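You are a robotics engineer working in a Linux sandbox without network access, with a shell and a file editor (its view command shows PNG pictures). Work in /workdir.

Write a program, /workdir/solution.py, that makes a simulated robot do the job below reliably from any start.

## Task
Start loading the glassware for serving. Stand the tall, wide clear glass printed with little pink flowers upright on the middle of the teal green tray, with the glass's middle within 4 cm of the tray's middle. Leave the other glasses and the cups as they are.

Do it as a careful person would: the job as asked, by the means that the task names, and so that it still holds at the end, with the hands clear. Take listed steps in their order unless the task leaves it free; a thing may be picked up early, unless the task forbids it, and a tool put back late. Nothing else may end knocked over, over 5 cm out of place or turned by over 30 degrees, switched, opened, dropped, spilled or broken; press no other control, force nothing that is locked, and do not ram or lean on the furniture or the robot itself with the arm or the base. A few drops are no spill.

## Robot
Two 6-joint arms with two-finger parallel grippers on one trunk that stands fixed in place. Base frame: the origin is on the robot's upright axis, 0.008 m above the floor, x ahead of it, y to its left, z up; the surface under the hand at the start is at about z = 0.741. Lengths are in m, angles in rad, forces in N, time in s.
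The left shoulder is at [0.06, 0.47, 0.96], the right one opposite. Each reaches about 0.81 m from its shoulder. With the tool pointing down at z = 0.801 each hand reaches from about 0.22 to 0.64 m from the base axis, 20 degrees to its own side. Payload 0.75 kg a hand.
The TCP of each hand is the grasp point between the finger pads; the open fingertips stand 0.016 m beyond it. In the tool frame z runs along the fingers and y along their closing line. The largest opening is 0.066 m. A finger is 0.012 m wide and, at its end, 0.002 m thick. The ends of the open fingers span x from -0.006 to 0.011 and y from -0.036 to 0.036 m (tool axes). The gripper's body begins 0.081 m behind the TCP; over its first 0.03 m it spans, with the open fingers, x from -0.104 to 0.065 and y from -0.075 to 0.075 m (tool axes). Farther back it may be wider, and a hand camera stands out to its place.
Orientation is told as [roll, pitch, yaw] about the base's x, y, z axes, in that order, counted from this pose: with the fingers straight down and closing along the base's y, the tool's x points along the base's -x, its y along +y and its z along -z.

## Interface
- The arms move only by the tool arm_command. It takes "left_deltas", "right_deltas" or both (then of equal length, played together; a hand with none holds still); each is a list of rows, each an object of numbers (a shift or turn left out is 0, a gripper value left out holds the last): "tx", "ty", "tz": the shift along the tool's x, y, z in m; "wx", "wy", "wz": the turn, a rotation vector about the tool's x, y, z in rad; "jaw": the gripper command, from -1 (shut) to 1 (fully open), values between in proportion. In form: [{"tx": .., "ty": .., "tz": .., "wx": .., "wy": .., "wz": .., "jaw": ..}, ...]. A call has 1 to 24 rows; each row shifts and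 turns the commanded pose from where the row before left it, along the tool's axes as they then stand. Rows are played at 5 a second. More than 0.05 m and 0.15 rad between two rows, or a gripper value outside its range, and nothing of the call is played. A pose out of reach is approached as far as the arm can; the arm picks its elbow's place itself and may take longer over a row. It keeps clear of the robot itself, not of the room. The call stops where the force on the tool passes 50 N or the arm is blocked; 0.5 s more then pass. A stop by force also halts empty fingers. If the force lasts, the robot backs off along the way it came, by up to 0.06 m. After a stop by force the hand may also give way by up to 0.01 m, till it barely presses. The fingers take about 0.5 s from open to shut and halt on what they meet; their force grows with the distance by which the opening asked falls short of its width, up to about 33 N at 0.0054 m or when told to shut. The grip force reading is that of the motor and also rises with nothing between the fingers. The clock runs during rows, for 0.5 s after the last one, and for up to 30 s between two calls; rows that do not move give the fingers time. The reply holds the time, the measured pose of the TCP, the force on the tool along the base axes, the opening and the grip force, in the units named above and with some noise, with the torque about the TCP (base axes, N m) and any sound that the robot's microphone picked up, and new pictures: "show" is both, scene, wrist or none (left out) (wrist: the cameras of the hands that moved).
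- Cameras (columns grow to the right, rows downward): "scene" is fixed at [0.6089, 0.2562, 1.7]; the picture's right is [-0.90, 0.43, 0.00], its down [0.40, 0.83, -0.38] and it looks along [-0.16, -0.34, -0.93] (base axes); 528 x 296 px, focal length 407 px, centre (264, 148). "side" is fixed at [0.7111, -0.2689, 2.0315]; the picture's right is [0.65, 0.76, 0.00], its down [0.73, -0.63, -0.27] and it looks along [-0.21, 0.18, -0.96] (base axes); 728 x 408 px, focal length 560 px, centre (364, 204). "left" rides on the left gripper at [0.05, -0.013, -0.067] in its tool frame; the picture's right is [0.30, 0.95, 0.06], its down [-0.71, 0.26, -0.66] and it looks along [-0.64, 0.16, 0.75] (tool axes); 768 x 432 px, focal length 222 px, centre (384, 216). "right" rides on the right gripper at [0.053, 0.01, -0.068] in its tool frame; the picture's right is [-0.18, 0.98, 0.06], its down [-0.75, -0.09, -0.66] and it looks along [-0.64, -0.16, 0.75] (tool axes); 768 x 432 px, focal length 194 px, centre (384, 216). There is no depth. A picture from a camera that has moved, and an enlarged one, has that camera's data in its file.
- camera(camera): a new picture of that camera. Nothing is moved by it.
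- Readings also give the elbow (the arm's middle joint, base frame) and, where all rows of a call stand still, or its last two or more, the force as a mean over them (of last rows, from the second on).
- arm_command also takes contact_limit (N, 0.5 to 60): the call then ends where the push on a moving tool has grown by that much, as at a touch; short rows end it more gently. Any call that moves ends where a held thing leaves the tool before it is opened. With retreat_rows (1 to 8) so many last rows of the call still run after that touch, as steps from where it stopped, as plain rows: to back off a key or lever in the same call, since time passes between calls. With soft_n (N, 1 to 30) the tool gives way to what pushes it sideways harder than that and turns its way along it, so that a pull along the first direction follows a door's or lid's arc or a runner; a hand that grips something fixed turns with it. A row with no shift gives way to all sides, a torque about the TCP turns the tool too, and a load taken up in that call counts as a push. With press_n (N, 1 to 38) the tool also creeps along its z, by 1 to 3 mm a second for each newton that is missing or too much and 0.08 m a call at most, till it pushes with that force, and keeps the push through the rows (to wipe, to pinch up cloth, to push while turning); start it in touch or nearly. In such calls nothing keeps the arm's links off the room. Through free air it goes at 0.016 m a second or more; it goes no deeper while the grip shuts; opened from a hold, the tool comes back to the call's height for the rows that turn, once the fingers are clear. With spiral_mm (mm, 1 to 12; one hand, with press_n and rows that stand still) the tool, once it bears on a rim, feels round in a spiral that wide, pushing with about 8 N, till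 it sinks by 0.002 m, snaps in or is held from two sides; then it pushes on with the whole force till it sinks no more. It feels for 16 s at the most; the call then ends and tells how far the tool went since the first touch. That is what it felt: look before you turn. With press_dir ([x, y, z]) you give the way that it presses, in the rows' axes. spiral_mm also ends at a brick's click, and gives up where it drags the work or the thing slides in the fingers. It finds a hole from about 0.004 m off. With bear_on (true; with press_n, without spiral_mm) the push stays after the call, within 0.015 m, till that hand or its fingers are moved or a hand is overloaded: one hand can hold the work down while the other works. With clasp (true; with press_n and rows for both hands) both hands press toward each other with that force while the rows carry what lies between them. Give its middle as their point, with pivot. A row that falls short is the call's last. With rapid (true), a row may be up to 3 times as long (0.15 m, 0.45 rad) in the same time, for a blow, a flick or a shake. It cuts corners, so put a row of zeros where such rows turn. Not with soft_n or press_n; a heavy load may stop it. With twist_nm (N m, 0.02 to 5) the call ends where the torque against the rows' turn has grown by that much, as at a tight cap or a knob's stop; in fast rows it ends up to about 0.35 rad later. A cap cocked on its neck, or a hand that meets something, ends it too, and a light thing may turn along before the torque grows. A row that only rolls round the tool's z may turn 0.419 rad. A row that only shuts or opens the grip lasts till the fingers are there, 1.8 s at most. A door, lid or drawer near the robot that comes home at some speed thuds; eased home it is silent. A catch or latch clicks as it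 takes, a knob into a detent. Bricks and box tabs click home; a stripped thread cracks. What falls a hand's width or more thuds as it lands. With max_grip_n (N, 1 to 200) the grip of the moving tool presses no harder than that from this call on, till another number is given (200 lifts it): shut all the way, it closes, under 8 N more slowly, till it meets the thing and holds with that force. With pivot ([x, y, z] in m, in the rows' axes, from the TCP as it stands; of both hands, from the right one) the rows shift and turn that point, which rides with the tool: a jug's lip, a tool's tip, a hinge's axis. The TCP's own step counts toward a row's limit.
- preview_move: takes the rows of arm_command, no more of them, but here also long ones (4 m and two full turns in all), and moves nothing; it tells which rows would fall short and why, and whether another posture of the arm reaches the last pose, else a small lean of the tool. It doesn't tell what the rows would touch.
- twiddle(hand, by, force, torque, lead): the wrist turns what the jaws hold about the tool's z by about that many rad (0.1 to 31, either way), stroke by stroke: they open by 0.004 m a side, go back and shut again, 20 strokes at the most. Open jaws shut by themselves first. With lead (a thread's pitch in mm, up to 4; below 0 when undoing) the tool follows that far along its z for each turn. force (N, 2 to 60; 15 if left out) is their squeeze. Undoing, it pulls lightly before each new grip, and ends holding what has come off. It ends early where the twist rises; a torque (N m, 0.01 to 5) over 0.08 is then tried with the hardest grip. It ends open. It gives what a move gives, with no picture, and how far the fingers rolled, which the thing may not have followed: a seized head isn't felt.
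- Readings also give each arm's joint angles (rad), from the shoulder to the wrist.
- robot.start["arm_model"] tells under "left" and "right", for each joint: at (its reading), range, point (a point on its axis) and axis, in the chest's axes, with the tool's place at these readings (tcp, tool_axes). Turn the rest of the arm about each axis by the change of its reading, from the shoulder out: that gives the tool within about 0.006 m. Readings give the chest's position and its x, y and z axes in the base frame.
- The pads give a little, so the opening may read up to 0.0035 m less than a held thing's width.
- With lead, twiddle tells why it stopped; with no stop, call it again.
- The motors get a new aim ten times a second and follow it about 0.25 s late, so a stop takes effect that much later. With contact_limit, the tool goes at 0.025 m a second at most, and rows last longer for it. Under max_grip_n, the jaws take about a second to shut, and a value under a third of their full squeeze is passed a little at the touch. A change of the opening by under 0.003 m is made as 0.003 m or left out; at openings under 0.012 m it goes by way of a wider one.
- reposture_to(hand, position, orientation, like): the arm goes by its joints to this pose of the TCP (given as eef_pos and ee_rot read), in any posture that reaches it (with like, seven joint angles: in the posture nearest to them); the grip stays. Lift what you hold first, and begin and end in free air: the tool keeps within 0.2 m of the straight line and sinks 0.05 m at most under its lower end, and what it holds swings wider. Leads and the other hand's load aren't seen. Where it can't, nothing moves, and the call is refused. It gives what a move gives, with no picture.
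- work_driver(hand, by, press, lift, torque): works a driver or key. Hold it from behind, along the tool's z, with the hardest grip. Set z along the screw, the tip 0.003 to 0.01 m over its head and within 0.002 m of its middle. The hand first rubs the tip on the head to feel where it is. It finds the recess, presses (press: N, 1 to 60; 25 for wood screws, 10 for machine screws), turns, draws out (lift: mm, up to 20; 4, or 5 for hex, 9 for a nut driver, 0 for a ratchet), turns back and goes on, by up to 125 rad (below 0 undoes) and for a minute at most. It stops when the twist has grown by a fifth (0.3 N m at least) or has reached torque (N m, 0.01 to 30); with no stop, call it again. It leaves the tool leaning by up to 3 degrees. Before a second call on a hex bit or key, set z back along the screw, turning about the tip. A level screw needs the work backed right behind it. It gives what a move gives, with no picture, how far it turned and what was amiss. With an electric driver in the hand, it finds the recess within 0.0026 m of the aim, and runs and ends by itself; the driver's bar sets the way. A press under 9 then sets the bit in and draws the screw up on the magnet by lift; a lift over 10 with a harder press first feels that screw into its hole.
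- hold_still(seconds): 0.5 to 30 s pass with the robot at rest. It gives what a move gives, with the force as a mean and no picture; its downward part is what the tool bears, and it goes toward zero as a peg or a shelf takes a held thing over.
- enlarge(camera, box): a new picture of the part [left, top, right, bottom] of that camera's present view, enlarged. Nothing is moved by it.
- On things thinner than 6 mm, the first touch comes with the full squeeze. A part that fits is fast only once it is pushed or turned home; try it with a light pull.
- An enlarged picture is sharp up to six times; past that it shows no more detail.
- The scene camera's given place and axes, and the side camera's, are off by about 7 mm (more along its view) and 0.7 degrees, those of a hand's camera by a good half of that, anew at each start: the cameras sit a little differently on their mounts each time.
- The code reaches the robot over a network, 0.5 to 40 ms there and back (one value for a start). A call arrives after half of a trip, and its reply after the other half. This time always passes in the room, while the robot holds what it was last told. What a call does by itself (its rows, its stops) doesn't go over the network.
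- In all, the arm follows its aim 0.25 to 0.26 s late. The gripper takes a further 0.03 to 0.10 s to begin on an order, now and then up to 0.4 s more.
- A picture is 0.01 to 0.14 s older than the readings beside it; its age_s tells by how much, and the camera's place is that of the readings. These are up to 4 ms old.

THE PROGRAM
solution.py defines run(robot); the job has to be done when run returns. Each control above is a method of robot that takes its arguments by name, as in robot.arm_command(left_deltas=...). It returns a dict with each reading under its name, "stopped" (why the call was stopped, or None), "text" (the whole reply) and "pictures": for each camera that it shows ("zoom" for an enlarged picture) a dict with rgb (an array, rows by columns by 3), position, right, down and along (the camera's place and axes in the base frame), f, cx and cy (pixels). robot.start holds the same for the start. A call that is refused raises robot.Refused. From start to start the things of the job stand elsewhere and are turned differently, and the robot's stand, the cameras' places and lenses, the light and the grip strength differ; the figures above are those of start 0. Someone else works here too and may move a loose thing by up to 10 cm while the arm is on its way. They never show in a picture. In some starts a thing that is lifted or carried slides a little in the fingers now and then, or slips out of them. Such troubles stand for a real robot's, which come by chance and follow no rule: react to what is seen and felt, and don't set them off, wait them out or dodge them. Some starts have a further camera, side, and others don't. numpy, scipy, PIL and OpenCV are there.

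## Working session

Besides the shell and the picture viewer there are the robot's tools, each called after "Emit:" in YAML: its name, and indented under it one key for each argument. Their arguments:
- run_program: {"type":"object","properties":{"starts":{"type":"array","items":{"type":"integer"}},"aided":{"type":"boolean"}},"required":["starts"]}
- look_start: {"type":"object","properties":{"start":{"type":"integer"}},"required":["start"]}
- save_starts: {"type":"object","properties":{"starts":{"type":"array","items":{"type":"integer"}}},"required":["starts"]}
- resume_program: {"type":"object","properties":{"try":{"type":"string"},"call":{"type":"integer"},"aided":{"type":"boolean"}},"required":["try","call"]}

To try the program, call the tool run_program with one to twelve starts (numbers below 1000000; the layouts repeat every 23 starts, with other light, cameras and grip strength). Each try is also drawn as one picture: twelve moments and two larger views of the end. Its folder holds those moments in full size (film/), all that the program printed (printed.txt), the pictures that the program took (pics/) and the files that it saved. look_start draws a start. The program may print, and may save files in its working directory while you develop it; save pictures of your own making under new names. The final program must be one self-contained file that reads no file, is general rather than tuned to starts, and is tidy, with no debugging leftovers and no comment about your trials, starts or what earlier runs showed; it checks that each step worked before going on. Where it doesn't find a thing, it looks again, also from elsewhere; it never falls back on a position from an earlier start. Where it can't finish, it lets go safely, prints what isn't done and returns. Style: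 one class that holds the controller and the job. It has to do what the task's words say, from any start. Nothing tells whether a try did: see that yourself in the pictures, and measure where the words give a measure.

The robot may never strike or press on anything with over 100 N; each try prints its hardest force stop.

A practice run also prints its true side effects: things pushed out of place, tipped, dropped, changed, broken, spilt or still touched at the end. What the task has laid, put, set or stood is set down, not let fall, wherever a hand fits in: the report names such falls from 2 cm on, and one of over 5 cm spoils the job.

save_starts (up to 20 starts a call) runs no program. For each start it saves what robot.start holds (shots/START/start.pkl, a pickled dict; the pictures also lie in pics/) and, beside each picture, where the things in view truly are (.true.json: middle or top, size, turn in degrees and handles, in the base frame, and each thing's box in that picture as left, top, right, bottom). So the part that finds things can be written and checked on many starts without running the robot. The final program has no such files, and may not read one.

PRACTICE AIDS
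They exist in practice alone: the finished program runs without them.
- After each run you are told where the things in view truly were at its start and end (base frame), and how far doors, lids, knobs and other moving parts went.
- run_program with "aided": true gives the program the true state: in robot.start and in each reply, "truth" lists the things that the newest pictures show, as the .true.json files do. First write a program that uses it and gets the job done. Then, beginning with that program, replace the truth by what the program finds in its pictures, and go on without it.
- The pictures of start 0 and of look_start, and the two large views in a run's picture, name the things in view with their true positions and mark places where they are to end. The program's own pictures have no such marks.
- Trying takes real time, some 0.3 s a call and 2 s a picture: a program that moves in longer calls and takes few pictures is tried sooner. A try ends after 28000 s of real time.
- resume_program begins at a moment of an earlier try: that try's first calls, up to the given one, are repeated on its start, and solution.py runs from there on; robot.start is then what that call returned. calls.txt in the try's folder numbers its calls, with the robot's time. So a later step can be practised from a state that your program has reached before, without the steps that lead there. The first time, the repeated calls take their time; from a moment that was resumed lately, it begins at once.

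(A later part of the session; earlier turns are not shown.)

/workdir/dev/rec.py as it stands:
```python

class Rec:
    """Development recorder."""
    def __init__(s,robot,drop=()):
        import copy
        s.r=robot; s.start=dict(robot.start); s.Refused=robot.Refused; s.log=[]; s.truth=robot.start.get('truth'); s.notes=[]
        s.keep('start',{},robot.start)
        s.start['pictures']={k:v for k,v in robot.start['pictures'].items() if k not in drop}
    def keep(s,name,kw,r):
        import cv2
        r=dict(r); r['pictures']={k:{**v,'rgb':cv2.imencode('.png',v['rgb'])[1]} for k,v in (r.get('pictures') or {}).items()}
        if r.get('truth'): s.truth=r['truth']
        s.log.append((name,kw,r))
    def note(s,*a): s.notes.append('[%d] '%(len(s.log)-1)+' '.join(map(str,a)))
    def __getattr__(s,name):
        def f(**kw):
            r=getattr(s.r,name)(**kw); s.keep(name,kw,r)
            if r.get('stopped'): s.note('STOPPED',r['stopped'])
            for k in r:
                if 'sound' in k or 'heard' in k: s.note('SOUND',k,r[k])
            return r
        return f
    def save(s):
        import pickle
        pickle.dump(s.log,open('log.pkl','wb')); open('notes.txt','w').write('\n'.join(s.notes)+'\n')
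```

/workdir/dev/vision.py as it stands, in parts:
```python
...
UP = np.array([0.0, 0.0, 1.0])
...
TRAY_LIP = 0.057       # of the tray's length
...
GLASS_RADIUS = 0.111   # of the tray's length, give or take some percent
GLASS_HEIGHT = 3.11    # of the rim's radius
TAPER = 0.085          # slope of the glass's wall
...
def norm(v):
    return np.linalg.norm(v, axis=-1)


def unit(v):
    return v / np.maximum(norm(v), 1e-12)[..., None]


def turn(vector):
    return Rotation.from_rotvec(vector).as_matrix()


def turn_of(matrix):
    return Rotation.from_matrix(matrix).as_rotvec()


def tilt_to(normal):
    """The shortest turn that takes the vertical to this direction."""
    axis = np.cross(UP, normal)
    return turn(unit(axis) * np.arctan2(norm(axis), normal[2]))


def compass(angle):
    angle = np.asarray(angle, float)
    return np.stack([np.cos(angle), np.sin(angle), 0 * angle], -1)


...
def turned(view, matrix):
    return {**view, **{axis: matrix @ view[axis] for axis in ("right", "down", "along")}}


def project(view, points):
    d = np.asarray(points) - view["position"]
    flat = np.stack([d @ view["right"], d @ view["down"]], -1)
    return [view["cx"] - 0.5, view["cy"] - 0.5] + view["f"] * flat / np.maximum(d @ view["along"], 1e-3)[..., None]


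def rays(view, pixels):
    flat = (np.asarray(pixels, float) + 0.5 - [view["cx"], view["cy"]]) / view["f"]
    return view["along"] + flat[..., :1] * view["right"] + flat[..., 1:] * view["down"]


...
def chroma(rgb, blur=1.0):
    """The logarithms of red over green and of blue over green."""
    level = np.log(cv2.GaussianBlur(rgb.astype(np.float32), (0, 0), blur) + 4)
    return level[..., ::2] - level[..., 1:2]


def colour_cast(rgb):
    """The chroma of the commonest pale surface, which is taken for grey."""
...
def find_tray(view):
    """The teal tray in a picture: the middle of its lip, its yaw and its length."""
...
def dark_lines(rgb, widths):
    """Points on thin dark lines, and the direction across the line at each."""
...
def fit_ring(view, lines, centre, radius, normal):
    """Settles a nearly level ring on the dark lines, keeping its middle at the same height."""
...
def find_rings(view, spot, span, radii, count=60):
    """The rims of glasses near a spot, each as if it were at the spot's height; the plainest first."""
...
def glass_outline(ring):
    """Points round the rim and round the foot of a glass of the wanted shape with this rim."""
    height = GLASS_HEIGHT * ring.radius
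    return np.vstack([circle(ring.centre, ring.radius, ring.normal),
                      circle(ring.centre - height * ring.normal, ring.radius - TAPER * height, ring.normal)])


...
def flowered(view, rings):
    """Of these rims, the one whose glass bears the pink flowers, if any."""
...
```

```bash
cd /workdir; cat > dev/control.py <<'E'


def rescaled(view, ring, factor):
    """The ring that gives the same image from `factor` times as far."""
    return Record(**{**vars(ring), "radius": ring.radius * factor,
                     "centre": view["position"] + factor * (ring.centre - view["position"])})


def standing(view, ring, floor):
    """The ring moved along its line of sight till its glass stands at this height."""
    above = view["position"][2]
    return rescaled(view, ring, (above - floor) / (above - ring.centre[2] + GLASS_HEIGHT * ring.radius))


# ---------------------------------------------------------------- the hand

HANDS = ("left", "right")
TOOL_DOWN = np.diag([-1.0, 1.0, -1.0])
PINCH = np.array([0.0025, 0.0, -0.007])    # where the rim crosses the pads, in the tool's axes
JAW_WIDE = 0.1                             # the jaw command for going over the wall
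FIXED_SLACK, HAND_SLACK = 0.002, 0.06      # how far a level ring may seem tilted to each kind of camera


def tool_axes(heading, lean=0.0, roll=0.0):
    """The tool with its fingers leaning from straight down toward the heading, rolled to its left."""
    return Rotation.from_euler("yxz", [-lean, roll, heading]).as_matrix() @ TOOL_DOWN


def pinch_pose(centre, radius, side, heading, lean):
    """The tool's pose with one finger in and one outside a glass, which is to its left (1) or right (-1)."""
    axes = tool_axes(heading, lean, side * TAPER)
    return centre - side * radius * compass(heading + np.pi / 2) - axes @ PINCH, axes


def hand_spheres(eye):
    """The gripper as spheres (x, y, z, radius) in the tool's axes."""
    spheres = [(*(eye + [0.005, 0, -0.007]), 0.013), (-0.08, 0, -0.11, 0.035)]
    spheres += [(0, y, -0.09, 0.032) for y in (-0.05, 0, 0.05)]
    for side in (-1, 1):
        spheres += [(0.002, side * 0.019, 0.011, 0.006), (0.002, side * 0.021, -0.01, 0.012),
                    (0.002, side * 0.024, -0.03, 0.017), (0.02, side * 0.028, -0.052, 0.014),
                    (-0.014, side * 0.028, -0.052, 0.014)]
    return np.array(spheres)


def clearance(spheres, cylinders):
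    """The least gap between spheres and upright cylinders (x, y, top, radius)."""
    aside = norm(spheres[:, None, :2] - cylinders[:, :2]) - cylinders[:, 3]
    above = spheres[:, None, 2] - cylinders[:, 2]
    gaps = np.hypot(np.maximum(aside, 0), np.maximum(above, 0)) + np.minimum(np.maximum(aside, above), 0)
    return np.min(gaps - spheres[:, 3:], initial=1.0)


def eased(count):
    """Shares of a move, for about `count` rows at full speed, that begin and end gently."""
    t = np.linspace(0, 1, max(1, int(np.ceil(1.5 * count))) + 1)[1:]
    return t * t * (3 - 2 * t)


class GlassServer:
    """Stands the flowered glass on the middle of the teal tray. A step that fails raises RuntimeError."""

    def __init__(self, robot):
        self.robot = robot
        self.readings = robot.start
        self.model = robot.start["arm_model"]
        self.chest = np.array(robot.start["chest position"])
        self.fixed = {name: view for name, view in robot.start["pictures"].items() if name not in HANDS}
        self.shoulder = {hand: self.chest + self.model[hand]["point"][1] for hand in HANDS}
        points = np.array(self.model["left"]["point"])
        self.upper_arm, self.forearm = norm(points[3] - points[1]), norm(points[5] - points[3])
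        self.hand_length = norm(self.model["left"]["tcp"] - points[5])
        self.eye = {hand: self.in_tool(hand, robot.start["pictures"][hand]["position"]) for hand in HANDS}
        self.lead = {hand: np.zeros(7) for hand in HANDS}

    # ------------------------------------------------------------ the arms

    def pose(self, hand):
        axes = Rotation.from_euler("xyz", self.readings[hand + "_ee_rot"]).as_matrix() @ TOOL_DOWN
        return np.array(self.readings[hand + "_eef_pos"]), axes

    def in_tool(self, hand, point):
        place, axes = self.pose(hand)
        return (point - place) @ axes

    def forward(self, hand, joints):
        """The tool's place and axes at these joint angles, and their Jacobian."""
        model = self.model[hand]
        rotation, shift, axes, points = np.eye(3), self.chest, [], []
        for axis, point, angle in zip(np.array(model["axis"]), np.array(model["point"]), joints - model["at"]):
            axes.append(rotation @ axis)
            points.append(rotation @ point + shift)
            rotation = rotation @ turn(axis * angle)
            shift = points[-1] - rotation @ point
        place = rotation @ model["tcp"] + shift
        tool = Rotation.from_matrix(rotation @ np.array(model["tool_axes"]).T).as_matrix()
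        return place, tool, np.hstack([np.cross(axes, place - np.array(points)), axes]).T

    def inverse(self, hand, pose, joints):
        """The joint angles near the given ones that reach a pose."""
        joints = np.array(joints, float)
        least, most = np.array(self.model[hand]["range"]).T
        least[3] = 0.3
        for _ in range(20):
            place, axes, jacobian = self.forward(hand, joints)
            miss = np.r_[pose[0] - place, turn_of(pose[1] @ axes.T)]
            if norm(miss) < 1e-5:
                break
            step = np.linalg.solve(jacobian.T @ jacobian + 1e-5 * np.eye(7), jacobian.T @ miss)
            joints = np.clip(joints + step / max(1, norm(step) / 0.2), least, most)
        return joints

    def joints(self, hand):
        return self.inverse(hand, self.pose(hand), self.readings[hand + "_joint angles"])

    def bearing(self, hand, point):
        x, y, _ = point - self.shoulder[hand]
        return np.arctan2(y, x)

    def wrist(self, pose):
        return pose[0] - self.hand_length * pose[1][:, 2]

    def elbow(self, hand, wrist):
        reach = norm(wrist - self.shoulder[hand])
        cosine = (self.upper_arm ** 2 + reach ** 2 - self.forearm ** 2) / (2 * self.upper_arm * reach)
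        rise = np.arcsin((wrist - self.shoulder[hand])[2] / reach) + np.arccos(np.clip(cosine, -1, 1))
        return self.shoulder[hand] + self.upper_arm * (np.cos(rise) * compass(self.bearing(hand, wrist))
                                                       + np.sin(rise) * UP)

    def spare_reach(self, hand, pose):
        """How much farther out than this pose the arm could go; below zero where it falls short."""
        x, y, height = self.wrist(pose) - self.shoulder[hand]
        lowest = self.upper_arm * np.array([np.cos(0.21), np.sin(0.21)])
        if height > 0.042:
            limit = np.sqrt(max((self.upper_arm + self.forearm - 0.006) ** 2 - height ** 2, 0))
        else:
            limit = lowest[0] + np.sqrt(max(self.forearm ** 2 - (height - lowest[1]) ** 2, 0))
        return min(limit - np.hypot(x, y), np.hypot(x, y) - 0.17)

    def dead_band(self, hand, place):
        """How far each joint's aim has to lead it before friction lets it move."""
        return np.array([0.002, 0.005 + 0.026 * norm((place - self.shoulder[hand])[:2]), 0, 0.007, 0.003, 0.005, 0.003])

    def rows(self, hand, poses):
        """The rows that take the hand through these poses, the joints' angles then and their aims' lead."""
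        joints, lead = self.joints(hand), self.lead[hand]
        place, axes, _ = self.forward(hand, joints + lead)
        rows = []
        for pose in poses:
            before, joints = joints, self.inverse(hand, pose, joints)
            band = self.dead_band(hand, pose[0])
            lead = np.clip(np.clip(lead, -band, band) + 8 * (joints - before), -band, band)
            aim, aim_axes, _ = self.forward(hand, joints + lead)
            shift, twist = aim - place, turn_of(axes.T @ aim_axes)
            parts = int(max(norm(shift) / 0.048, norm(twist) / 0.145)) + 1
            for _ in range(parts):
                values = np.r_[shift @ axes, twist] / parts
                rows.append(dict(zip(("tx", "ty", "tz", "wx", "wy", "wz"), values.tolist())))
                axes = axes @ turn(twist / parts)
            place = aim
        return rows, joints, lead

    def follow(self, hand, poses, jaw=None, pressing=False):
        """Moves the hand through these poses."""
        rows, joints, lead = self.rows(hand, poses)
        if jaw is not None:
            rows[0]["jaw"] = jaw
        for first in range(0, len(rows), 24):
            self.readings = self.robot.arm_command(**{hand + "_deltas": rows[first:first + 24]})
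            if self.readings["stopped"]:
                self.lead[hand] = np.zeros(7)
                raise RuntimeError(f"the {hand} arm was stopped: {self.readings['stopped']}")
        band = np.inf if pressing else self.dead_band(hand, poses[-1][0])
        self.lead[hand] = np.clip(joints + lead - self.joints(hand), -band, band)

    def line(self, hand, place, axes=None, step=0.015, **options):
        """Moves the hand straight to a pose."""
        start, start_axes = self.pose(hand)
        twist = np.zeros(3) if axes is None else turn_of(axes @ start_axes.T)
        self.follow(hand, [(start + t * (place - start), turn(t * twist) @ start_axes)
                           for t in eased(max(norm(place - start), norm(twist) / 5) / step)], **options)

    def swing(self, hand, place, axes, **options):
        """Moves the hand to a pose in an arc about its shoulder, rising early and sinking late."""
        ends = []
        for pose in (self.pose(hand), (place, axes)):
            wrist = self.wrist(pose)
            bearing = self.bearing(hand, wrist)
            ends += [np.array([bearing, norm((wrist - self.shoulder[hand])[:2]), wrist[2]]),
                     turn(-bearing * UP) @ pose[1]]
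        change, twist = ends[2] - ends[0], turn_of(ends[3] @ ends[1].T)
        poses = []
        for t in eased(max((0.6 * abs(change[0]) + norm(change[1:]) + 0.2 * norm(twist)) / 0.055,
                           (abs(change[0]) + norm(twist)) / 0.16)):
            bearing, out, height = ends[0] + t * change
            now = turn(bearing * UP) @ turn(t * twist) @ ends[1]
            wrist = self.shoulder[hand] * [1, 1, 0] + out * compass(bearing) + height * UP
            poses.append((wrist + self.hand_length * now[:, 2], now))
        self.follow(hand, poses, **options)

    def set_jaw(self, hand, *jaws):
        self.readings = self.robot.arm_command(**{hand + "_deltas": [{"jaw": jaw} for jaw in jaws]})

    def park(self, hand):
        """Draws the arm up and back to where it hides least from the fixed cameras."""
        across, down = (grid.ravel() for grid in np.meshgrid(np.linspace(-0.8, 0.8, 13), np.linspace(-0.9, 0.9, 9)))
        weights = np.exp(-3 * across ** 2 - down ** 2)

        def parked(bearing):
            return self.shoulder[hand] + 0.2 * compass(bearing) + 0.12 * UP, tool_axes(bearing)

        def cost(bearing):
            place, axes = parked(bearing)
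            wrist = self.wrist((place, axes))
            elbow = self.elbow(hand, wrist)
            arm = np.vstack([np.linspace(self.shoulder[hand], elbow, 5), np.linspace(elbow, wrist, 5),
                             np.linspace(wrist, place, 4), place + axes @ [-0.07, 0, -0.1]])
            total = 0.05 * abs(bearing - self.bearing(hand, self.pose(hand)[0]))
            for view in self.fixed.values():
                sight = unit(rays(view, (np.stack([across, down], 1) + 1) * [view["cx"], view["cy"]]))
                offsets = arm - view["position"]
                gaps = (offsets ** 2).sum(1) - np.maximum(sight @ offsets.T, 0) ** 2
                total += 3 * np.average(gaps.min(1) < 0.07 ** 2, weights=weights)
                total += 10 * max(0, 0.2 - norm(offsets).min())
            return total

        outward = np.sign(self.shoulder[hand][1])
        pose = parked(min(outward * np.radians(np.arange(-60, 91, 15)), key=cost))
        if norm(pose[0] - self.pose(hand)[0]) > 0.03:
            self.swing(hand, *pose)

    # ------------------------------------------------------------ looking

    def look(self, camera):
        view = self.robot.camera(camera=camera)["pictures"][camera]
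        return {**view, "name": camera, "cast": colour_cast(view["rgb"]),
                "slack": HAND_SLACK if camera in HANDS else FIXED_SLACK}

    def close_up(self, view, points):
        """An enlarged picture of the part of a view that holds these points."""
        size = np.array(view["rgb"].shape[1::-1])
        pixels = np.clip(project(view, points), 0, size)
        half = size / 2 * np.clip(1.3 * (np.ptp(pixels, axis=0) / size).max(), 1 / 6, 0.9)
        middle = np.clip((pixels.min(0) + pixels.max(0)) / 2, half, size - half)
        left, top, right, bottom = box = np.r_[middle - half, middle + half].round().astype(int).tolist()
        zoom = self.robot.enlarge(camera=view["name"], box=box)["pictures"]["zoom"]
        part = view["rgb"][top:bottom, left:right]
        change = chroma(cv2.resize(zoom["rgb"], part.shape[1::-1], interpolation=cv2.INTER_AREA)) - chroma(part)
        bright = part[..., 1] >= np.median(part[..., 1])
        return {**view, **{key: zoom[key] for key in ("rgb", "f", "cx", "cy")},
                "cast": view["cast"] + np.median(change[bright], 0)}

    def find_glass(self, view, spot, span, radius, spread, tries):
        """Looks closely at the wide rims near a spot; gives the flowered one, or None, and all the rims."""
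        radii = ((0.75 - spread) * radius, (1.05 + spread) * radius)
        rings = find_rings(view, spot, span, radii)
        wide = [ring for ring in rings if ring.radius > (1 - spread) * radius]
        wide.sort(key=lambda ring: 0.4 * abs(ring.radius / radius - 1.02) / spread - 0.6 * ring.cover)
        for ring in wide[:tries]:
            zoom = self.close_up(view, glass_outline(ring))
            glass = flowered(zoom, find_rings(zoom, ring.centre, 0.11, radii, 25))
            if glass and abs(glass.radius / radius - 1) < spread:
                return glass, [other for other in rings if norm(other.centre - glass.centre) > glass.radius]
        return None, rings

    def sight(self, view, tray):
        """What one view shows of the glasses round the tray, in that camera's own measure."""
        radius, table = GLASS_RADIUS * tray.length, tray.centre[2] - TRAY_LIP * tray.length
        spot = np.array([*tray.centre[:2], table + GLASS_HEIGHT * radius])
        glass, rings = self.find_glass(view, spot, 0.55, radius, 0.2 if view["name"] in HANDS else 0.13, 6)
        return Record(view=view, tray=tray, rings=rings, glass=glass and standing(view, glass, table))

    def lookouts(self, spots):
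        """Views by the hands' cameras of these spots, one after the other."""
        for spot in spots:
            hand = min(HANDS, key=lambda name: norm(spot - self.shoulder[name]))
            bearing = self.bearing(hand, spot)
            out = np.clip(norm((spot - self.shoulder[hand])[:2]) + 0.02, 0.25, 0.46)
            place = self.shoulder[hand] * [1, 1, 0] + out * compass(bearing) + min(spot[2] + 0.3, 1.05) * UP
            away = norm((spot - self.shoulder[hand])[:2]) - out + 0.05
            lean = np.clip(np.arctan2(away, place[2] + 0.02 - spot[2]) - 0.2, -0.15, 0.8)
            self.swing(hand, place + 0.17 * np.sin(lean) * compass(bearing), tool_axes(bearing, 0.75 * lean), jaw=1)
            yield self.look(hand)
            self.park(hand)

    def find_trays(self):
        """The fixed cameras' views, the steepest first, each with the tray as it shows it, or None."""
        views = sorted((self.look(name) for name in self.fixed), key=lambda view: view["along"][2])
        return [(view, find_tray(view)) for view in views]

    def survey(self):
        """With the arms drawn back, finds the glass, its neighbours and the way from it to the tray's middle."""
        for hand in HANDS:
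            self.park(hand)
        seen = self.find_trays()
        trays = [tray for _, tray in seen if tray]
        if not trays:
            raise RuntimeError("the teal tray isn't to be seen")
        tray = max(trays, key=lambda tray: tray.cover)
        sights = [self.sight(view, own or tray) for view, own in seen]
        sights = [sight for sight in sights if sight.glass]
        if not sights:
            table = tray.centre - TRAY_LIP * tray.length * UP
            toward = np.arctan2(-table[1], -table[0])
            spots = [table + 0.3 * compass(toward + angle) for angle in (0.5, -0.3, 1.2, -1.1)] + [table]
            for view in self.lookouts(spots):
                sight = self.sight(view, tray)
                if sight.glass:
                    sights = [sight]
                    break
            else:
                raise RuntimeError("no upright flowered glass is to be seen")
        sights.sort(key=lambda sight: unit(sight.glass.centre - sight.view["position"])[2])
        sights = [sight for sight in sights if norm(sight.glass.centre - sights[0].glass.centre) < 0.055]
        weights = [sight.tray.cover ** 4 * unit(sight.glass.centre - sight.view["position"])[2] ** 2
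                   for sight in sights]
        return Record(sights=sights, tray=tray,
                      centre=np.average([sight.glass.centre for sight in sights], 0, weights),
                      radius=np.average([sight.glass.radius for sight in sights], 0, weights),
                      way=np.average([sight.tray.centre - sight.glass.centre for sight in sights], 0, weights)
                      * [1, 1, 0])

    @staticmethod
    def neighbours(scene):
        """The other glasses as cylinders (x, y, top, radius), counted from the middle of the wanted one's rim.

        Where two views agree on a rim, that tells its height; else it is taken to be both tall and short.
        """
        tops = np.linspace(0.45, -1.2, 12) * scene.radius

        def readings(sight, ring):
            above = sight.view["position"][2]
            rings = [rescaled(sight.view, ring, (above - sight.glass.centre[2] - top) / (above - ring.centre[2]))
                     for top in tops]
            return np.array([[*(ring.centre - sight.glass.centre), ring.radius] for ring in rings])

        elsewhere = [readings(sight, ring) for sight in scene.sights[1:] for ring in sight.rings if ring.cover > 0.5]
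        cylinders = []
        for ring in scene.sights[0].rings:
            mine = readings(scene.sights[0], ring)
            misfit = np.min([norm((mine - other) * [1, 1, 1, 3]) for other in elsewhere] + [np.ones(len(tops))], 0)
            if misfit.min() < 0.012:
                cylinders += list(mine[misfit < misfit.min() + 0.002])
            elif ring.cover > 0.6:
                cylinders += list(mine[[1, 5, 10]])
        cylinders = np.reshape(cylinders, (-1, 4))
        return cylinders[norm(cylinders[:, :2]) > cylinders[:, 3] + scene.radius - 0.004]

    # ------------------------------------------------------------ planning

    def plan_pinch(self, scene):
        """Picks the hand, the side of the wall, the lean and the headings at both ends of the carry."""
        others = self.neighbours(scene) + [*scene.centre, 0]
        goal = scene.centre + scene.way
        plans = []
        for hand, side, lean in product(HANDS, (1, -1), np.radians(np.arange(0, 41, 5))):
            spheres = hand_spheres(self.eye[hand])

            def pose(centre, heading, rise=0.0):
                return pinch_pose(centre + rise * UP, scene.radius, side, heading, lean)

            def spare(centre, heading):
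                return min(self.spare_reach(hand, pose(centre, heading, rise)) for rise in (-0.005, 0.03))

            last = self.bearing(hand, goal) + np.radians(np.arange(-90, 91, 10))
            spares = np.array([spare(goal, heading) for heading in last])
            for twist in np.radians(np.arange(-90, 91, 10)):
                heading = self.bearing(hand, scene.centre) + twist
                room = spare(scene.centre, heading)
                if room < 0.005:
                    continue
                place, axes = pose(scene.centre, heading)
                gap = clearance(np.c_[place + spheres[:, :3] @ axes.T, spheres[:, 3]], others)
                ends = 0.2 * np.abs(last - heading) + 8 * np.maximum(0, 0.02 - spares) + 60 * np.maximum(0, -0.008 - spares)
                cost = (ends.min() + 100 * max(0, 0.012 - gap) + 15 * max(0, 0.03 - gap) + 12 * max(0, 0.03 - room)
                        + 2.5 * lean ** 2 + 0.25 * abs(twist))
                plans.append(Record(cost=cost, hand=hand, side=side, lean=lean, heading=heading,
                                    last_heading=last[ends.argmin()], gap=gap, room=room, spare=spares[ends.argmin()]))
        if not plans:
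            raise RuntimeError("the flowered glass is out of reach")
        return min(plans, key=lambda plan: plan.cost)

    def plan_route(self, scene, way):
        """A smooth level route for the glass, as shifts from its place, and the height to carry it at."""
        others = self.neighbours(scene)
        wanted = np.minimum(norm(others[:, :2]) - others[:, 3] - scene.radius, 0.02)
        t = np.linspace(0, 1, 60)[:, None]
        routes = []
        for bend in [way / 2] + [far * compass(angle) for far in (0.08, 0.16, 0.25)
                                 for angle in np.radians(np.arange(0, 360, 15))]:
            route = 2 * t * (1 - t) * bend + t * t * way
            gaps = (norm(route[:, None, :2] - others[:, :2]) - others[:, 3] - scene.radius).min(0)
            cost = 20 * np.max(wanted - gaps, initial=0) + norm(np.diff(route, axis=0)).sum()
            routes.append((cost, route, others[gaps < np.minimum(wanted - 0.003, 0.008)]))
        _, route, in_the_way = min(routes, key=lambda entry: entry[0])
        over = np.max(in_the_way[:, 2] + GLASS_HEIGHT * scene.radius + 0.025, initial=0)
        return route, max(over, TRAY_LIP * scene.tray.length + 0.014)

    # ------------------------------------------------------------ the job

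    def rim_in_hand(self, hand, expected):
        """The rim as the hand's camera shows it now, near where it is expected; both in the tool's axes."""
        place, axes = self.pose(hand)
        level = tilt_to(axes @ expected.normal).T
        view = turned(self.look(hand), level)
        view["position"] = place + level @ (view["position"] - place)
        axes = level @ axes
        spot = place + axes @ expected.centre
        rings = find_rings(view, spot, 0.035, (0.7 * expected.radius, 1.35 * expected.radius), 20)
        rings += filter(None, [fit_ring(view, dark_lines(view["rgb"], (1.2, 2.5, 4)), spot, expected.radius, UP)])
        rings = [rescaled(view, ring, expected.radius / ring.radius) for ring in rings]
        ring = max((ring for ring in rings if norm(ring.centre - spot) < 0.025 and ring.cover > 0.35),
                   key=lambda ring: ring.cover - 8 * norm(ring.centre - spot), default=None)
        return ring and Record(centre=(ring.centre - place) @ axes, normal=ring.normal @ axes, radius=ring.radius,
                               cover=ring.cover)

    def approach(self, scene, plan):
        """Brings the hand over the glass, and gives its rim as the hand's camera finds it, in the tool's axes."""
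        place, axes = pinch_pose(scene.centre, scene.radius, plan.side, plan.heading, plan.lean)
        self.swing(plan.hand, place + axes @ [-0.01, 0, -0.12], axes, jaw=JAW_WIDE)
        view = self.look(plan.hand)
        glass, _ = self.find_glass(view, scene.centre, 0.08, scene.radius, 0.3, 3)
        if not glass:
            raise RuntimeError("the hand's camera doesn't find the flowered glass where it stood")
        # Each view tells the rim's distance in radii, so the radius is what makes them meet.
        seen = [(view["position"], glass)] + [(sight.view["position"], sight.glass) for sight in scene.sights]
        eyes = np.array([eye for eye, _ in seen])
        sightlines = np.array([(ring.centre - eye) @ tilt_to(ring.normal) / ring.radius for eye, ring in seen])
        spread = sightlines - sightlines.mean(0)
        met = -(spread * (eyes - eyes.mean(0))).sum() / max((spread ** 2).sum(), 1e-9)
        radius = np.average([met, scene.radius], weights=[(spread ** 2).sum() / 0.01 ** 2, 1 / 0.001 ** 2])
        if norm(eyes[0] + radius * sightlines[0] - scene.centre) > 0.05:
            raise RuntimeError("the flowered glass has been moved")
        glass = rescaled(view, glass, radius / glass.radius)
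        return Record(centre=self.in_tool(plan.hand, glass.centre), normal=glass.normal @ self.pose(plan.hand)[1],
                      radius=radius)

    def straddle(self, plan, rim):
        """Guides the open fingers over the wall by the hand's camera; gives the rim as last seen."""
        hand = plan.hand
        for back in (0.065, 0.032, 0.0, 0.0, 0.0):
            place, axes = self.pose(hand)
            error = tilt_to(axes @ rim.normal)
            centre = place + error.T @ axes @ rim.centre
            aim, aim_axes = pinch_pose(centre, rim.radius, plan.side, plan.heading, plan.lean)
            if norm((aim - place) @ aim_axes * [1, 1.5, 0.7]) < 0.0035:
                break
            self.line(hand, aim - back * aim_axes[:, 2], error @ aim_axes, step=0.008 + 0.15 * back)
            place, axes = self.pose(hand)
            axes = error.T @ axes
            expected = Record(centre=(centre - place) @ axes, normal=UP @ axes, radius=rim.radius)
            rim = self.rim_in_hand(hand, expected)
            if not rim or norm(rim.centre - expected.centre) > 0.018:
                raise RuntimeError("the glass's rim isn't where it was")
        return rim

    def pinch(self, hand, rim):
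        """Shuts the fingers on the wall; gives the rim as it then lies in the hand."""
        self.set_jaw(hand, -0.3, -0.6, -0.8, -1)
        held = self.rim_in_hand(hand, rim)
        if not held or self.readings[hand + "_opening"] < 0.0008:
            raise RuntimeError("the fingers haven't got the glass's wall")
        return held

    def carry(self, scene, plan, rim, held):
        """Lifts the glass just clear and carries it toward the tray's middle; gives the height of the table."""
        hand = plan.hand
        place, axes = self.pose(hand)
        error = tilt_to(axes @ rim.normal)
        height = GLASS_HEIGHT * rim.radius
        stood = place + error.T @ axes @ rim.centre
        upright = tilt_to(error.T @ axes @ held.normal).T @ error.T @ axes
        upright = turn(0.5 * turn_of(upright @ axes.T @ error)) @ error.T @ axes

        def holding(centre, share):
            true_axes = turn(share * (plan.last_heading - plan.heading) * UP) @ upright
            middle = held.centre - 0.75 * height * held.normal
            return centre - 0.75 * height * UP - true_axes @ middle, error @ true_axes

        goal = stood + scene.way
        route, lift = self.plan_route(scene, scene.way)
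        self.line(hand, *holding(stood + lift * UP, 0), step=0.01)
        if not self.rim_in_hand(hand, held):
            raise RuntimeError("the glass hasn't come along")
        lengths = np.r_[0, np.cumsum(norm(np.diff(route, axis=0)))]
        poses = []
        for t in eased(max(lengths[-1] / 0.025, abs(plan.last_heading - plan.heading) / 0.1)):
            centre = stood + lift * UP + [np.interp(t * lengths[-1], lengths, route[:, k]) for k in range(3)]
            place, axes = holding(centre, t)
            short = min(0, self.spare_reach(hand, (place, axes)))
            poses.append((place + short * compass(self.bearing(hand, self.wrist((place, axes)))), axes))
        self.follow(hand, poses)
        return stood[2] - height

    def set_down(self, hand, held, floor):
        """Lowers the glass till the arm no longer follows, then takes the push off it."""
        held = self.rim_in_hand(hand, held) or held
        place, axes = self.pose(hand)
        ring = Record(centre=place + axes @ held.centre, normal=axes @ held.normal, radius=held.radius)
        gap = glass_outline(ring)[:, 2].min() - floor
        aim = place - max(gap - 0.012, 0) * UP
        self.line(hand, aim, step=0.008)
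        aim[2] = self.pose(hand)[0][2]
        heights = []
        for _ in range(16):
            aim = aim - 0.004 * UP
            self.follow(hand, [(aim, axes)], pressing=True)
            heights.append(self.pose(hand)[0][2])
            if len(heights) > 2 and heights[-1] - aim[2] > 0.011 and heights[-3] - heights[-1] < 0.004:
                break
        else:
            raise RuntimeError("nothing bears the glass")
        self.follow(hand, [(self.pose(hand)[0] + 0.0005 * UP, self.pose(hand)[1])])

    def let_go(self, hand):
        """Opens the fingers gently and draws them up out of the glass."""
        self.set_jaw(hand, -0.8, -0.7, -0.55, -0.4, -0.2, -0.2)
        place, axes = self.pose(hand)
        self.line(hand, place + 0.05 * unit(UP - axes[:, 2]), step=0.01)
        place, axes = self.pose(hand)
        self.line(hand, place - 0.06 * axes[:, 2], step=0.025)

    def move_glass(self, scene):
        plan = self.plan_pinch(scene)
        rim = self.approach(scene, plan)
        try:
            rim = self.straddle(plan, rim)
            held = self.pinch(plan.hand, rim)
            floor = self.carry(scene, plan, rim, held)
            self.set_down(plan.hand, held, floor)
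        finally:
            self.let_go(plan.hand)

    def serve(self):
        for _ in range(3):
            try:
                scene = self.survey()
                if norm(scene.way) < 0.025:
                    print(f"The flowered glass stands {100 * norm(scene.way):.1f} cm from the teal tray's middle.")
                    return
                self.move_glass(scene)
            except (RuntimeError, self.robot.Refused) as trouble:
                print(f"Setback: {trouble}.")
        print("Not done: the flowered glass isn't seen standing on the middle of the teal tray.")


def run(robot):
    GlassServer(robot).serve()
E
sed -i '1i from itertools import product' dev/vision.py
cat > dev/trace.py <<'E'

def run(robot):
    import time,traceback
    np.set_printoptions(precision=3,suppress=True,linewidth=200)
    rb=Rec(robot,DROP); J=GlassServer(rb)
    def mm(v): return (np.asarray(v)*1e3).round().astype(int)
    def truth():
        g=[t for t in (rb.truth or []) if t['name']=='floral glass']
        return g[0] if g else None
    def show(name,a,r):
        g=truth(); tt=f"| true {g['centre']} tilt {g['tilt']}" if g else ''
        if name=='survey':
            rb.note('survey',r.centre,'r %.4f'%r.radius,'way',r.way,[(s.view['name'],round(s.tray.cover,2),round(s.glass.cover,2),s.glass.flowers) for s in r.sights],tt,g and (g['foot_top_z'],g['size'][1]/2))
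        elif name=='plan_pinch': rb.note('plan',r.hand,r.side,np.degrees([r.lean,r.heading,r.last_heading]).round(),{k:int(v*1e3) for k,v in vars(r).items() if k in('gap','room','spare')})
        elif name=='plan_route': rb.note('route mid',mm(r[0][30]-r[0][-1]/2),'lift',mm(r[1]))
        elif name in('rim_in_hand','approach'):
            h=a[0] if name=='rim_in_hand' else a[1].hand; p,R=J.pose(h)
            if not r: return rb.note(name,'NONE',mm(p),tt)
            n=R@r.normal; c=p+tilt_to(n).T@R@r.centre
            rb.note(name[:3],'tcp',mm(p),'op',J.readings[h+'_opening'],'c',mm(r.centre),'d',mm(r.centre-a[1].centre) if name=='rim_in_hand' else '%.4f'%r.radius,'n',np.degrees(n[:2]).round().astype(int),'cov',round(getattr(r,'cover',0),2),'err',mm(c-[*g['centre'][:2],g['centre'][2]+g['size'][2]/2]) if g and not g['tilt'] else '',tt)
        else: h=a[0] if isinstance(a[0],str) else a[1].hand; rb.note(name,'done',mm(J.pose(h)[0]),J.readings['time'])
    def wrap(name):
        f=getattr(J,name)
        def g(*a,**k):
            try: r=f(*a,**k)
            except RuntimeError as e: rb.note(name,'RAISED',e); raise
            try: show(name,a,r)
            except Exception: rb.note(traceback.format_exc())
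            return r
        setattr(J,name,g)
    for n in 'survey plan_pinch plan_route rim_in_hand approach carry set_down let_go'.split(): wrap(n)
    try: J.serve()
    finally: rb.save()
E
cat > build.sh <<'E'
#!/bin/bash
# build.sh [dev|noside|final]
cd /workdir
cat dev/vision.py dev/control.py > core.py
cp core.py solution.py
[ "$1" = final ] && exit
[ "$1" = noside ] && echo "DROP=('side',)" >> solution.py || echo "DROP=()" >> solution.py
cat dev/rec.py dev/trace.py >> solution.py
E
chmod +x build.sh; ./build.sh dev; python3 -c "import solution"
```

```text
(no output)
```

Emit:
run_program:
  starts: [0,3]
  aided: true

```text
start 0: the program ran to its end; ended at 54 s after 41 calls; force stops 0; side effects: none; picture: runs/008_start0/film.png
truly, at the start (base frame, m): floral glass middle [0.387, -0.098, 0.809], turned 28.0 degrees; tray green top [0.638, 0.086, 0.745], turned 88.0 degrees; short glass middle [0.399, 0.133, 0.788], turned 95.0 degrees; short glass middle [0.372, 0.052, 0.788], turned 104.0 degrees; plain highball glass middle [0.332, -0.022, 0.813], turned -21.0 degrees; slim glass middle [0.388, -0.193, 0.815], turned -21.0 degrees; short glass middle [0.388, 0.264, 0.788], turned 74.0 degrees; faceted glass middle [0.39, -0.268, 0.805], turned 54.0 degrees; plastic cup middle [0.312, -0.348, 0.795], turned -130.0 degrees; dimpled glass middle [0.487, 0.294, 0.784], turned 104.0 degrees; short glass middle [0.312, 0.381, 0.788], turned 104.0 degrees; mint plastic cup middle [0.454, -0.367, 0.795], turned -111.0 degrees; dimpled glass middle [0.465, 0.391, 0.784], turned 104.0 degrees; dimpled glass middle [0.596, 0.292, 0.784], turned 23.0 degrees; tray middle [0.638, 0.086, 0.752], turned 88.0 degrees; plastic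 cup middle [0.421, -0.462, 0.795], turned -71.0 degrees
truly, at the end (base frame, m): floral glass middle [0.632, 0.082, 0.813], turned 25.0 degrees; tray green top [0.638, 0.086, 0.745], turned 88.0 degrees; plastic cup middle [0.312, -0.348, 0.795], turned -130.0 degrees; short glass middle [0.312, 0.381, 0.788], turned 104.0 degrees; dimpled glass middle [0.404, 0.479, 0.784], turned 79.0 degrees; faceted glass middle [0.39, -0.268, 0.805], turned 54.0 degrees; slim glass middle [0.388, -0.193, 0.815], turned -21.0 degrees; short glass middle [0.388, 0.264, 0.788], turned 74.0 degrees; dimpled glass middle [0.465, 0.391, 0.784], turned 104.0 degrees; coaster middle [0.283, 0.593, 0.744], turned 98.0 degrees; mint plastic cup middle [0.454, -0.367, 0.795], turned -111.0 degrees; plastic cup middle [0.421, -0.462, 0.795], turned -71.0 degrees; dimpled glass middle [0.506, 0.492, 0.784], turned 54.0 degrees; water jug middle [0.311, 0.734, 0.831], turned 59.0 degrees; dimpled glass middle [0.487, 0.294, 0.784], turned 104.0 degrees; coaster middle [0.427, 0.594, 0.744], turned 89.0 degrees
The flowered glass stands 0.7 cm from the teal tray's middle.

start 3: the program ran to its end; ended at 57 s after 46 calls; force stops 0; side effects: none; picture: runs/008_start3/film.png
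truly, at the start (base frame, m): floral glass middle [0.378, 0.175, 0.704], turned 71.0 degrees; tray green top [0.43, 0.449, 0.65], turned 131.0 degrees; tray middle [0.43, 0.449, 0.656], turned 131.0 degrees; short glass middle [0.229, 0.354, 0.686], turned 100.0 degrees; short glass middle [0.284, 0.271, 0.686], turned 147.0 degrees; dimpled glass middle [0.278, 0.562, 0.683], turned 72.0 degrees; dimpled glass middle [0.215, 0.494, 0.683], turned 147.0 degrees; plain highball glass middle [0.301, 0.201, 0.707], turned 22.0 degrees; short glass middle [0.167, 0.419, 0.686], turned 143.0 degrees; dimpled glass middle [0.363, 0.634, 0.683], turned 100.0 degrees; dimpled glass middle [0.145, 0.542, 0.683], turned 147.0 degrees; dimpled glass middle [0.213, 0.628, 0.683], turned 147.0 degrees; tray middle [0.597, 0.261, 0.656], turned 131.0 degrees; dimpled glass middle [0.282, 0.696, 0.683], turned 147.0 degrees; slim glass middle [0.417, 0.105, 0.709], turned 37.0 degrees; dimpled glass middle [0.112, 0.63, 0.683], turned 97.0 degrees
truly, at the end (base frame, m): floral glass middle [0.439, 0.439, 0.707], turned 71.0 degrees; tray green top [0.434, 0.45, 0.65], turned 131.0 degrees; dimpled glass middle [0.215, 0.494, 0.683], turned 147.0 degrees; dimpled glass middle [0.278, 0.562, 0.683], turned 72.0 degrees; short glass middle [0.167, 0.419, 0.686], turned 143.0 degrees; short glass middle [0.229, 0.354, 0.686], turned 100.0 degrees; dimpled glass middle [0.145, 0.542, 0.683], turned 147.0 degrees; dimpled glass middle [0.213, 0.628, 0.683], turned 147.0 degrees; dimpled glass middle [0.363, 0.634, 0.683], turned 100.0 degrees; short glass middle [0.284, 0.271, 0.686], turned 147.0 degrees
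The flowered glass stands 1.0 cm from the teal tray's middle.
```

```bash
cd /workdir; tail -n 40 runs/007*/notes.txt
```

```text
tail: cannot open 'runs/007*/notes.txt' for reading: No such file or directory
```

```bash
cd /workdir; cat > notes.sh <<'E'
#!/bin/bash
# notes.sh [grep pattern] [run number]
cd /workdir/runs; N=${2:-$(ls | tail -1 | cut -c1-3)}
for d in $(ls -d ${N}_* | sort -t t -k3 -n); do echo "== $d"; grep -E "${1:-.}" $d/notes.txt | sed -E 's/ +/ /g; s/\[ /[/g'; done
E
chmod +x notes.sh; ./notes.sh
```

```text
== 008_start0
[6] survey [0.388 -0.105 0.878] r 0.0432 way [0.251 0.181 -0. ] [('side', 1.0, 1.0, 12), ('scene', 0.77, 1.0, 21)] | true [0.387, -0.098, 0.809] tilt 0 ([0.741, 0.877], 0.0435)
[6] plan left 1 [30. -60. -64.] {'gap': 12, 'room': 17, 'spare': -1}
[9] app tcp [317 -90 972] op 0.036 c [23 47 111] d 0.0434 n [3 2] cov 0 err [1 11 -5] | true [0.387, -0.098, 0.809] tilt 0
[11] rim tcp [331 -90 922] op 0.036 c [3 48 58] d [-1 2 0] n [4 2] cov 0.65 err [3 10 -3] | true [0.387, -0.098, 0.809] tilt 0
[13] rim tcp [345 -100 888] op 0.036 c [-1 44 22] d [0 0 1] n [5 1] cov 0.72 err [4 9 -2] | true [0.387, -0.098, 0.809] tilt 0
[15] rim tcp [356 -114 862] op 0.036 c [1 42 -11] d [0 -2 -1] n [5 1] cov 0.67 err [2 9 -2] | true [0.387, -0.098, 0.809] tilt 0
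[17] rim tcp [354 -114 863] op 0.036 c [0 44 -10] d [0 0 0] n [5 1] cov 0.65 err [2 9 -2] | true [0.387, -0.098, 0.809] tilt 0
[19] rim tcp [354 -114 868] op 0.036 c [2 43 -5] d [0 0 1] n [5 2] cov 0.78 err [2 9 -2] | true [0.387, -0.098, 0.809] tilt 0
[21] rim tcp [353 -114 867] op 0.005 c [1 41 -7] d [0 -3 -2] n [4 1] cov 0.65 err | true [0.385, -0.099, 0.809] tilt 1
[21] route mid [2 2 0] lift 36
[23] rim tcp [355 -113 898] op 0.005 c [1 41 -7] d [0 0 0] n [5 1] cov 0.58 err | true [0.386, -0.097, 0.84] tilt 1
[24] carry done [601 70 901] 34.7
[25] rim tcp [601 70 901] op 0.005 c [1 40 -8] d [0 0 -1] n [5 3] cov 0.52 err | true [0.632, 0.085, 0.839] tilt 1
[32] set_down done [602 67 874] 41.4
[35] let_go done [584 112 973] 46.8
[41] survey [0.632 0.072 0.88 ] r 0.0434 way [0.007 0.002 -0. ] [('side', 1.0, 1.0, 10)] | true [0.632, 0.082, 0.813] tilt 0 ([0.745, 0.881], 0.0435)
== 008_start3
[8] survey [0.39 0.166 0.761] r 0.0362 way [0.051 0.27 -0. ] [('scene', 1.0, 0.98, 15)] | true [0.378, 0.175, 0.704] tilt 0 ([0.646, 0.761], 0.037)
[8] plan left 1 [0. -43. -45.] {'gap': 32, 'room': 135, 'spare': 182}
[12] app tcp [371 125 869] op 0.0361 c [25 31 109] d 0.0361 n [-1 -2] cov 0 err [0 -6 1] | true [0.378, 0.175, 0.704] tilt 0
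[14] rim tcp [353 140 817] op 0.0361 c [2 33 59] d [1 0 1] n [-2 -1] cov 0.87 err [-1 -4 1] | true [0.378, 0.175, 0.704] tilt 0
[16] rim tcp [353 141 784] op 0.0361 c [3 35 26] d [1 0 0] n [-3 -1] cov 0.82 err [-2 -4 1] | true [0.378, 0.175, 0.704] tilt 0
[18] rim tcp [352 146 749] op 0.0361 c [0 36 -9] d [0 0 0] n [-2 0] cov 0.72 err [-2 -4 1] | true [0.378, 0.175, 0.704] tilt 0
[20] rim tcp [351 144 748] op 0.0361 c [1 38 -10] d [0 0 0] n [-3 0] cov 0.72 err [-2 -4 0] | true [0.378, 0.175, 0.704] tilt 0
[22] rim tcp [353 144 751] op 0.0361 c [1 36 -8] d [0 0 0] n [-2 0] cov 0.7 err [-2 -4 1] | true [0.378, 0.175, 0.704] tilt 0
[24] rim tcp [355 143 754] op 0.0034 c [4 32 -7] d [4 -4 1] n [-4 1] cov 0.67 err | true [0.376, 0.174, 0.704] tilt 1
[24] route mid [8 -31 0] lift 34
[26] rim tcp [358 146 786] op 0.0036 c [4 33 4] d [0 1 11] n [-2 0] cov 0.68 err | true [0.378, 0.176, 0.727] tilt 1
[27] carry done [409 410 787] 36.6
[28] rim tcp [409 410 787] op 0.0034 c [4 33 5] d [0 1 11] n [0 0] cov 0.77 err | true [0.431, 0.438, 0.728] tilt 2
[37] set_down done [416 408 766] 44.2
[40] let_go done [405 405 872] 50.5
[46] survey [0.449 0.428 0.761] r 0.0363 way [-0.005 0.009 -0. ] [('scene', 1.0, 1.0, 22)] | true [0.439, 0.439, 0.707] tilt 0 ([0.65, 0.764], 0.037)
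```

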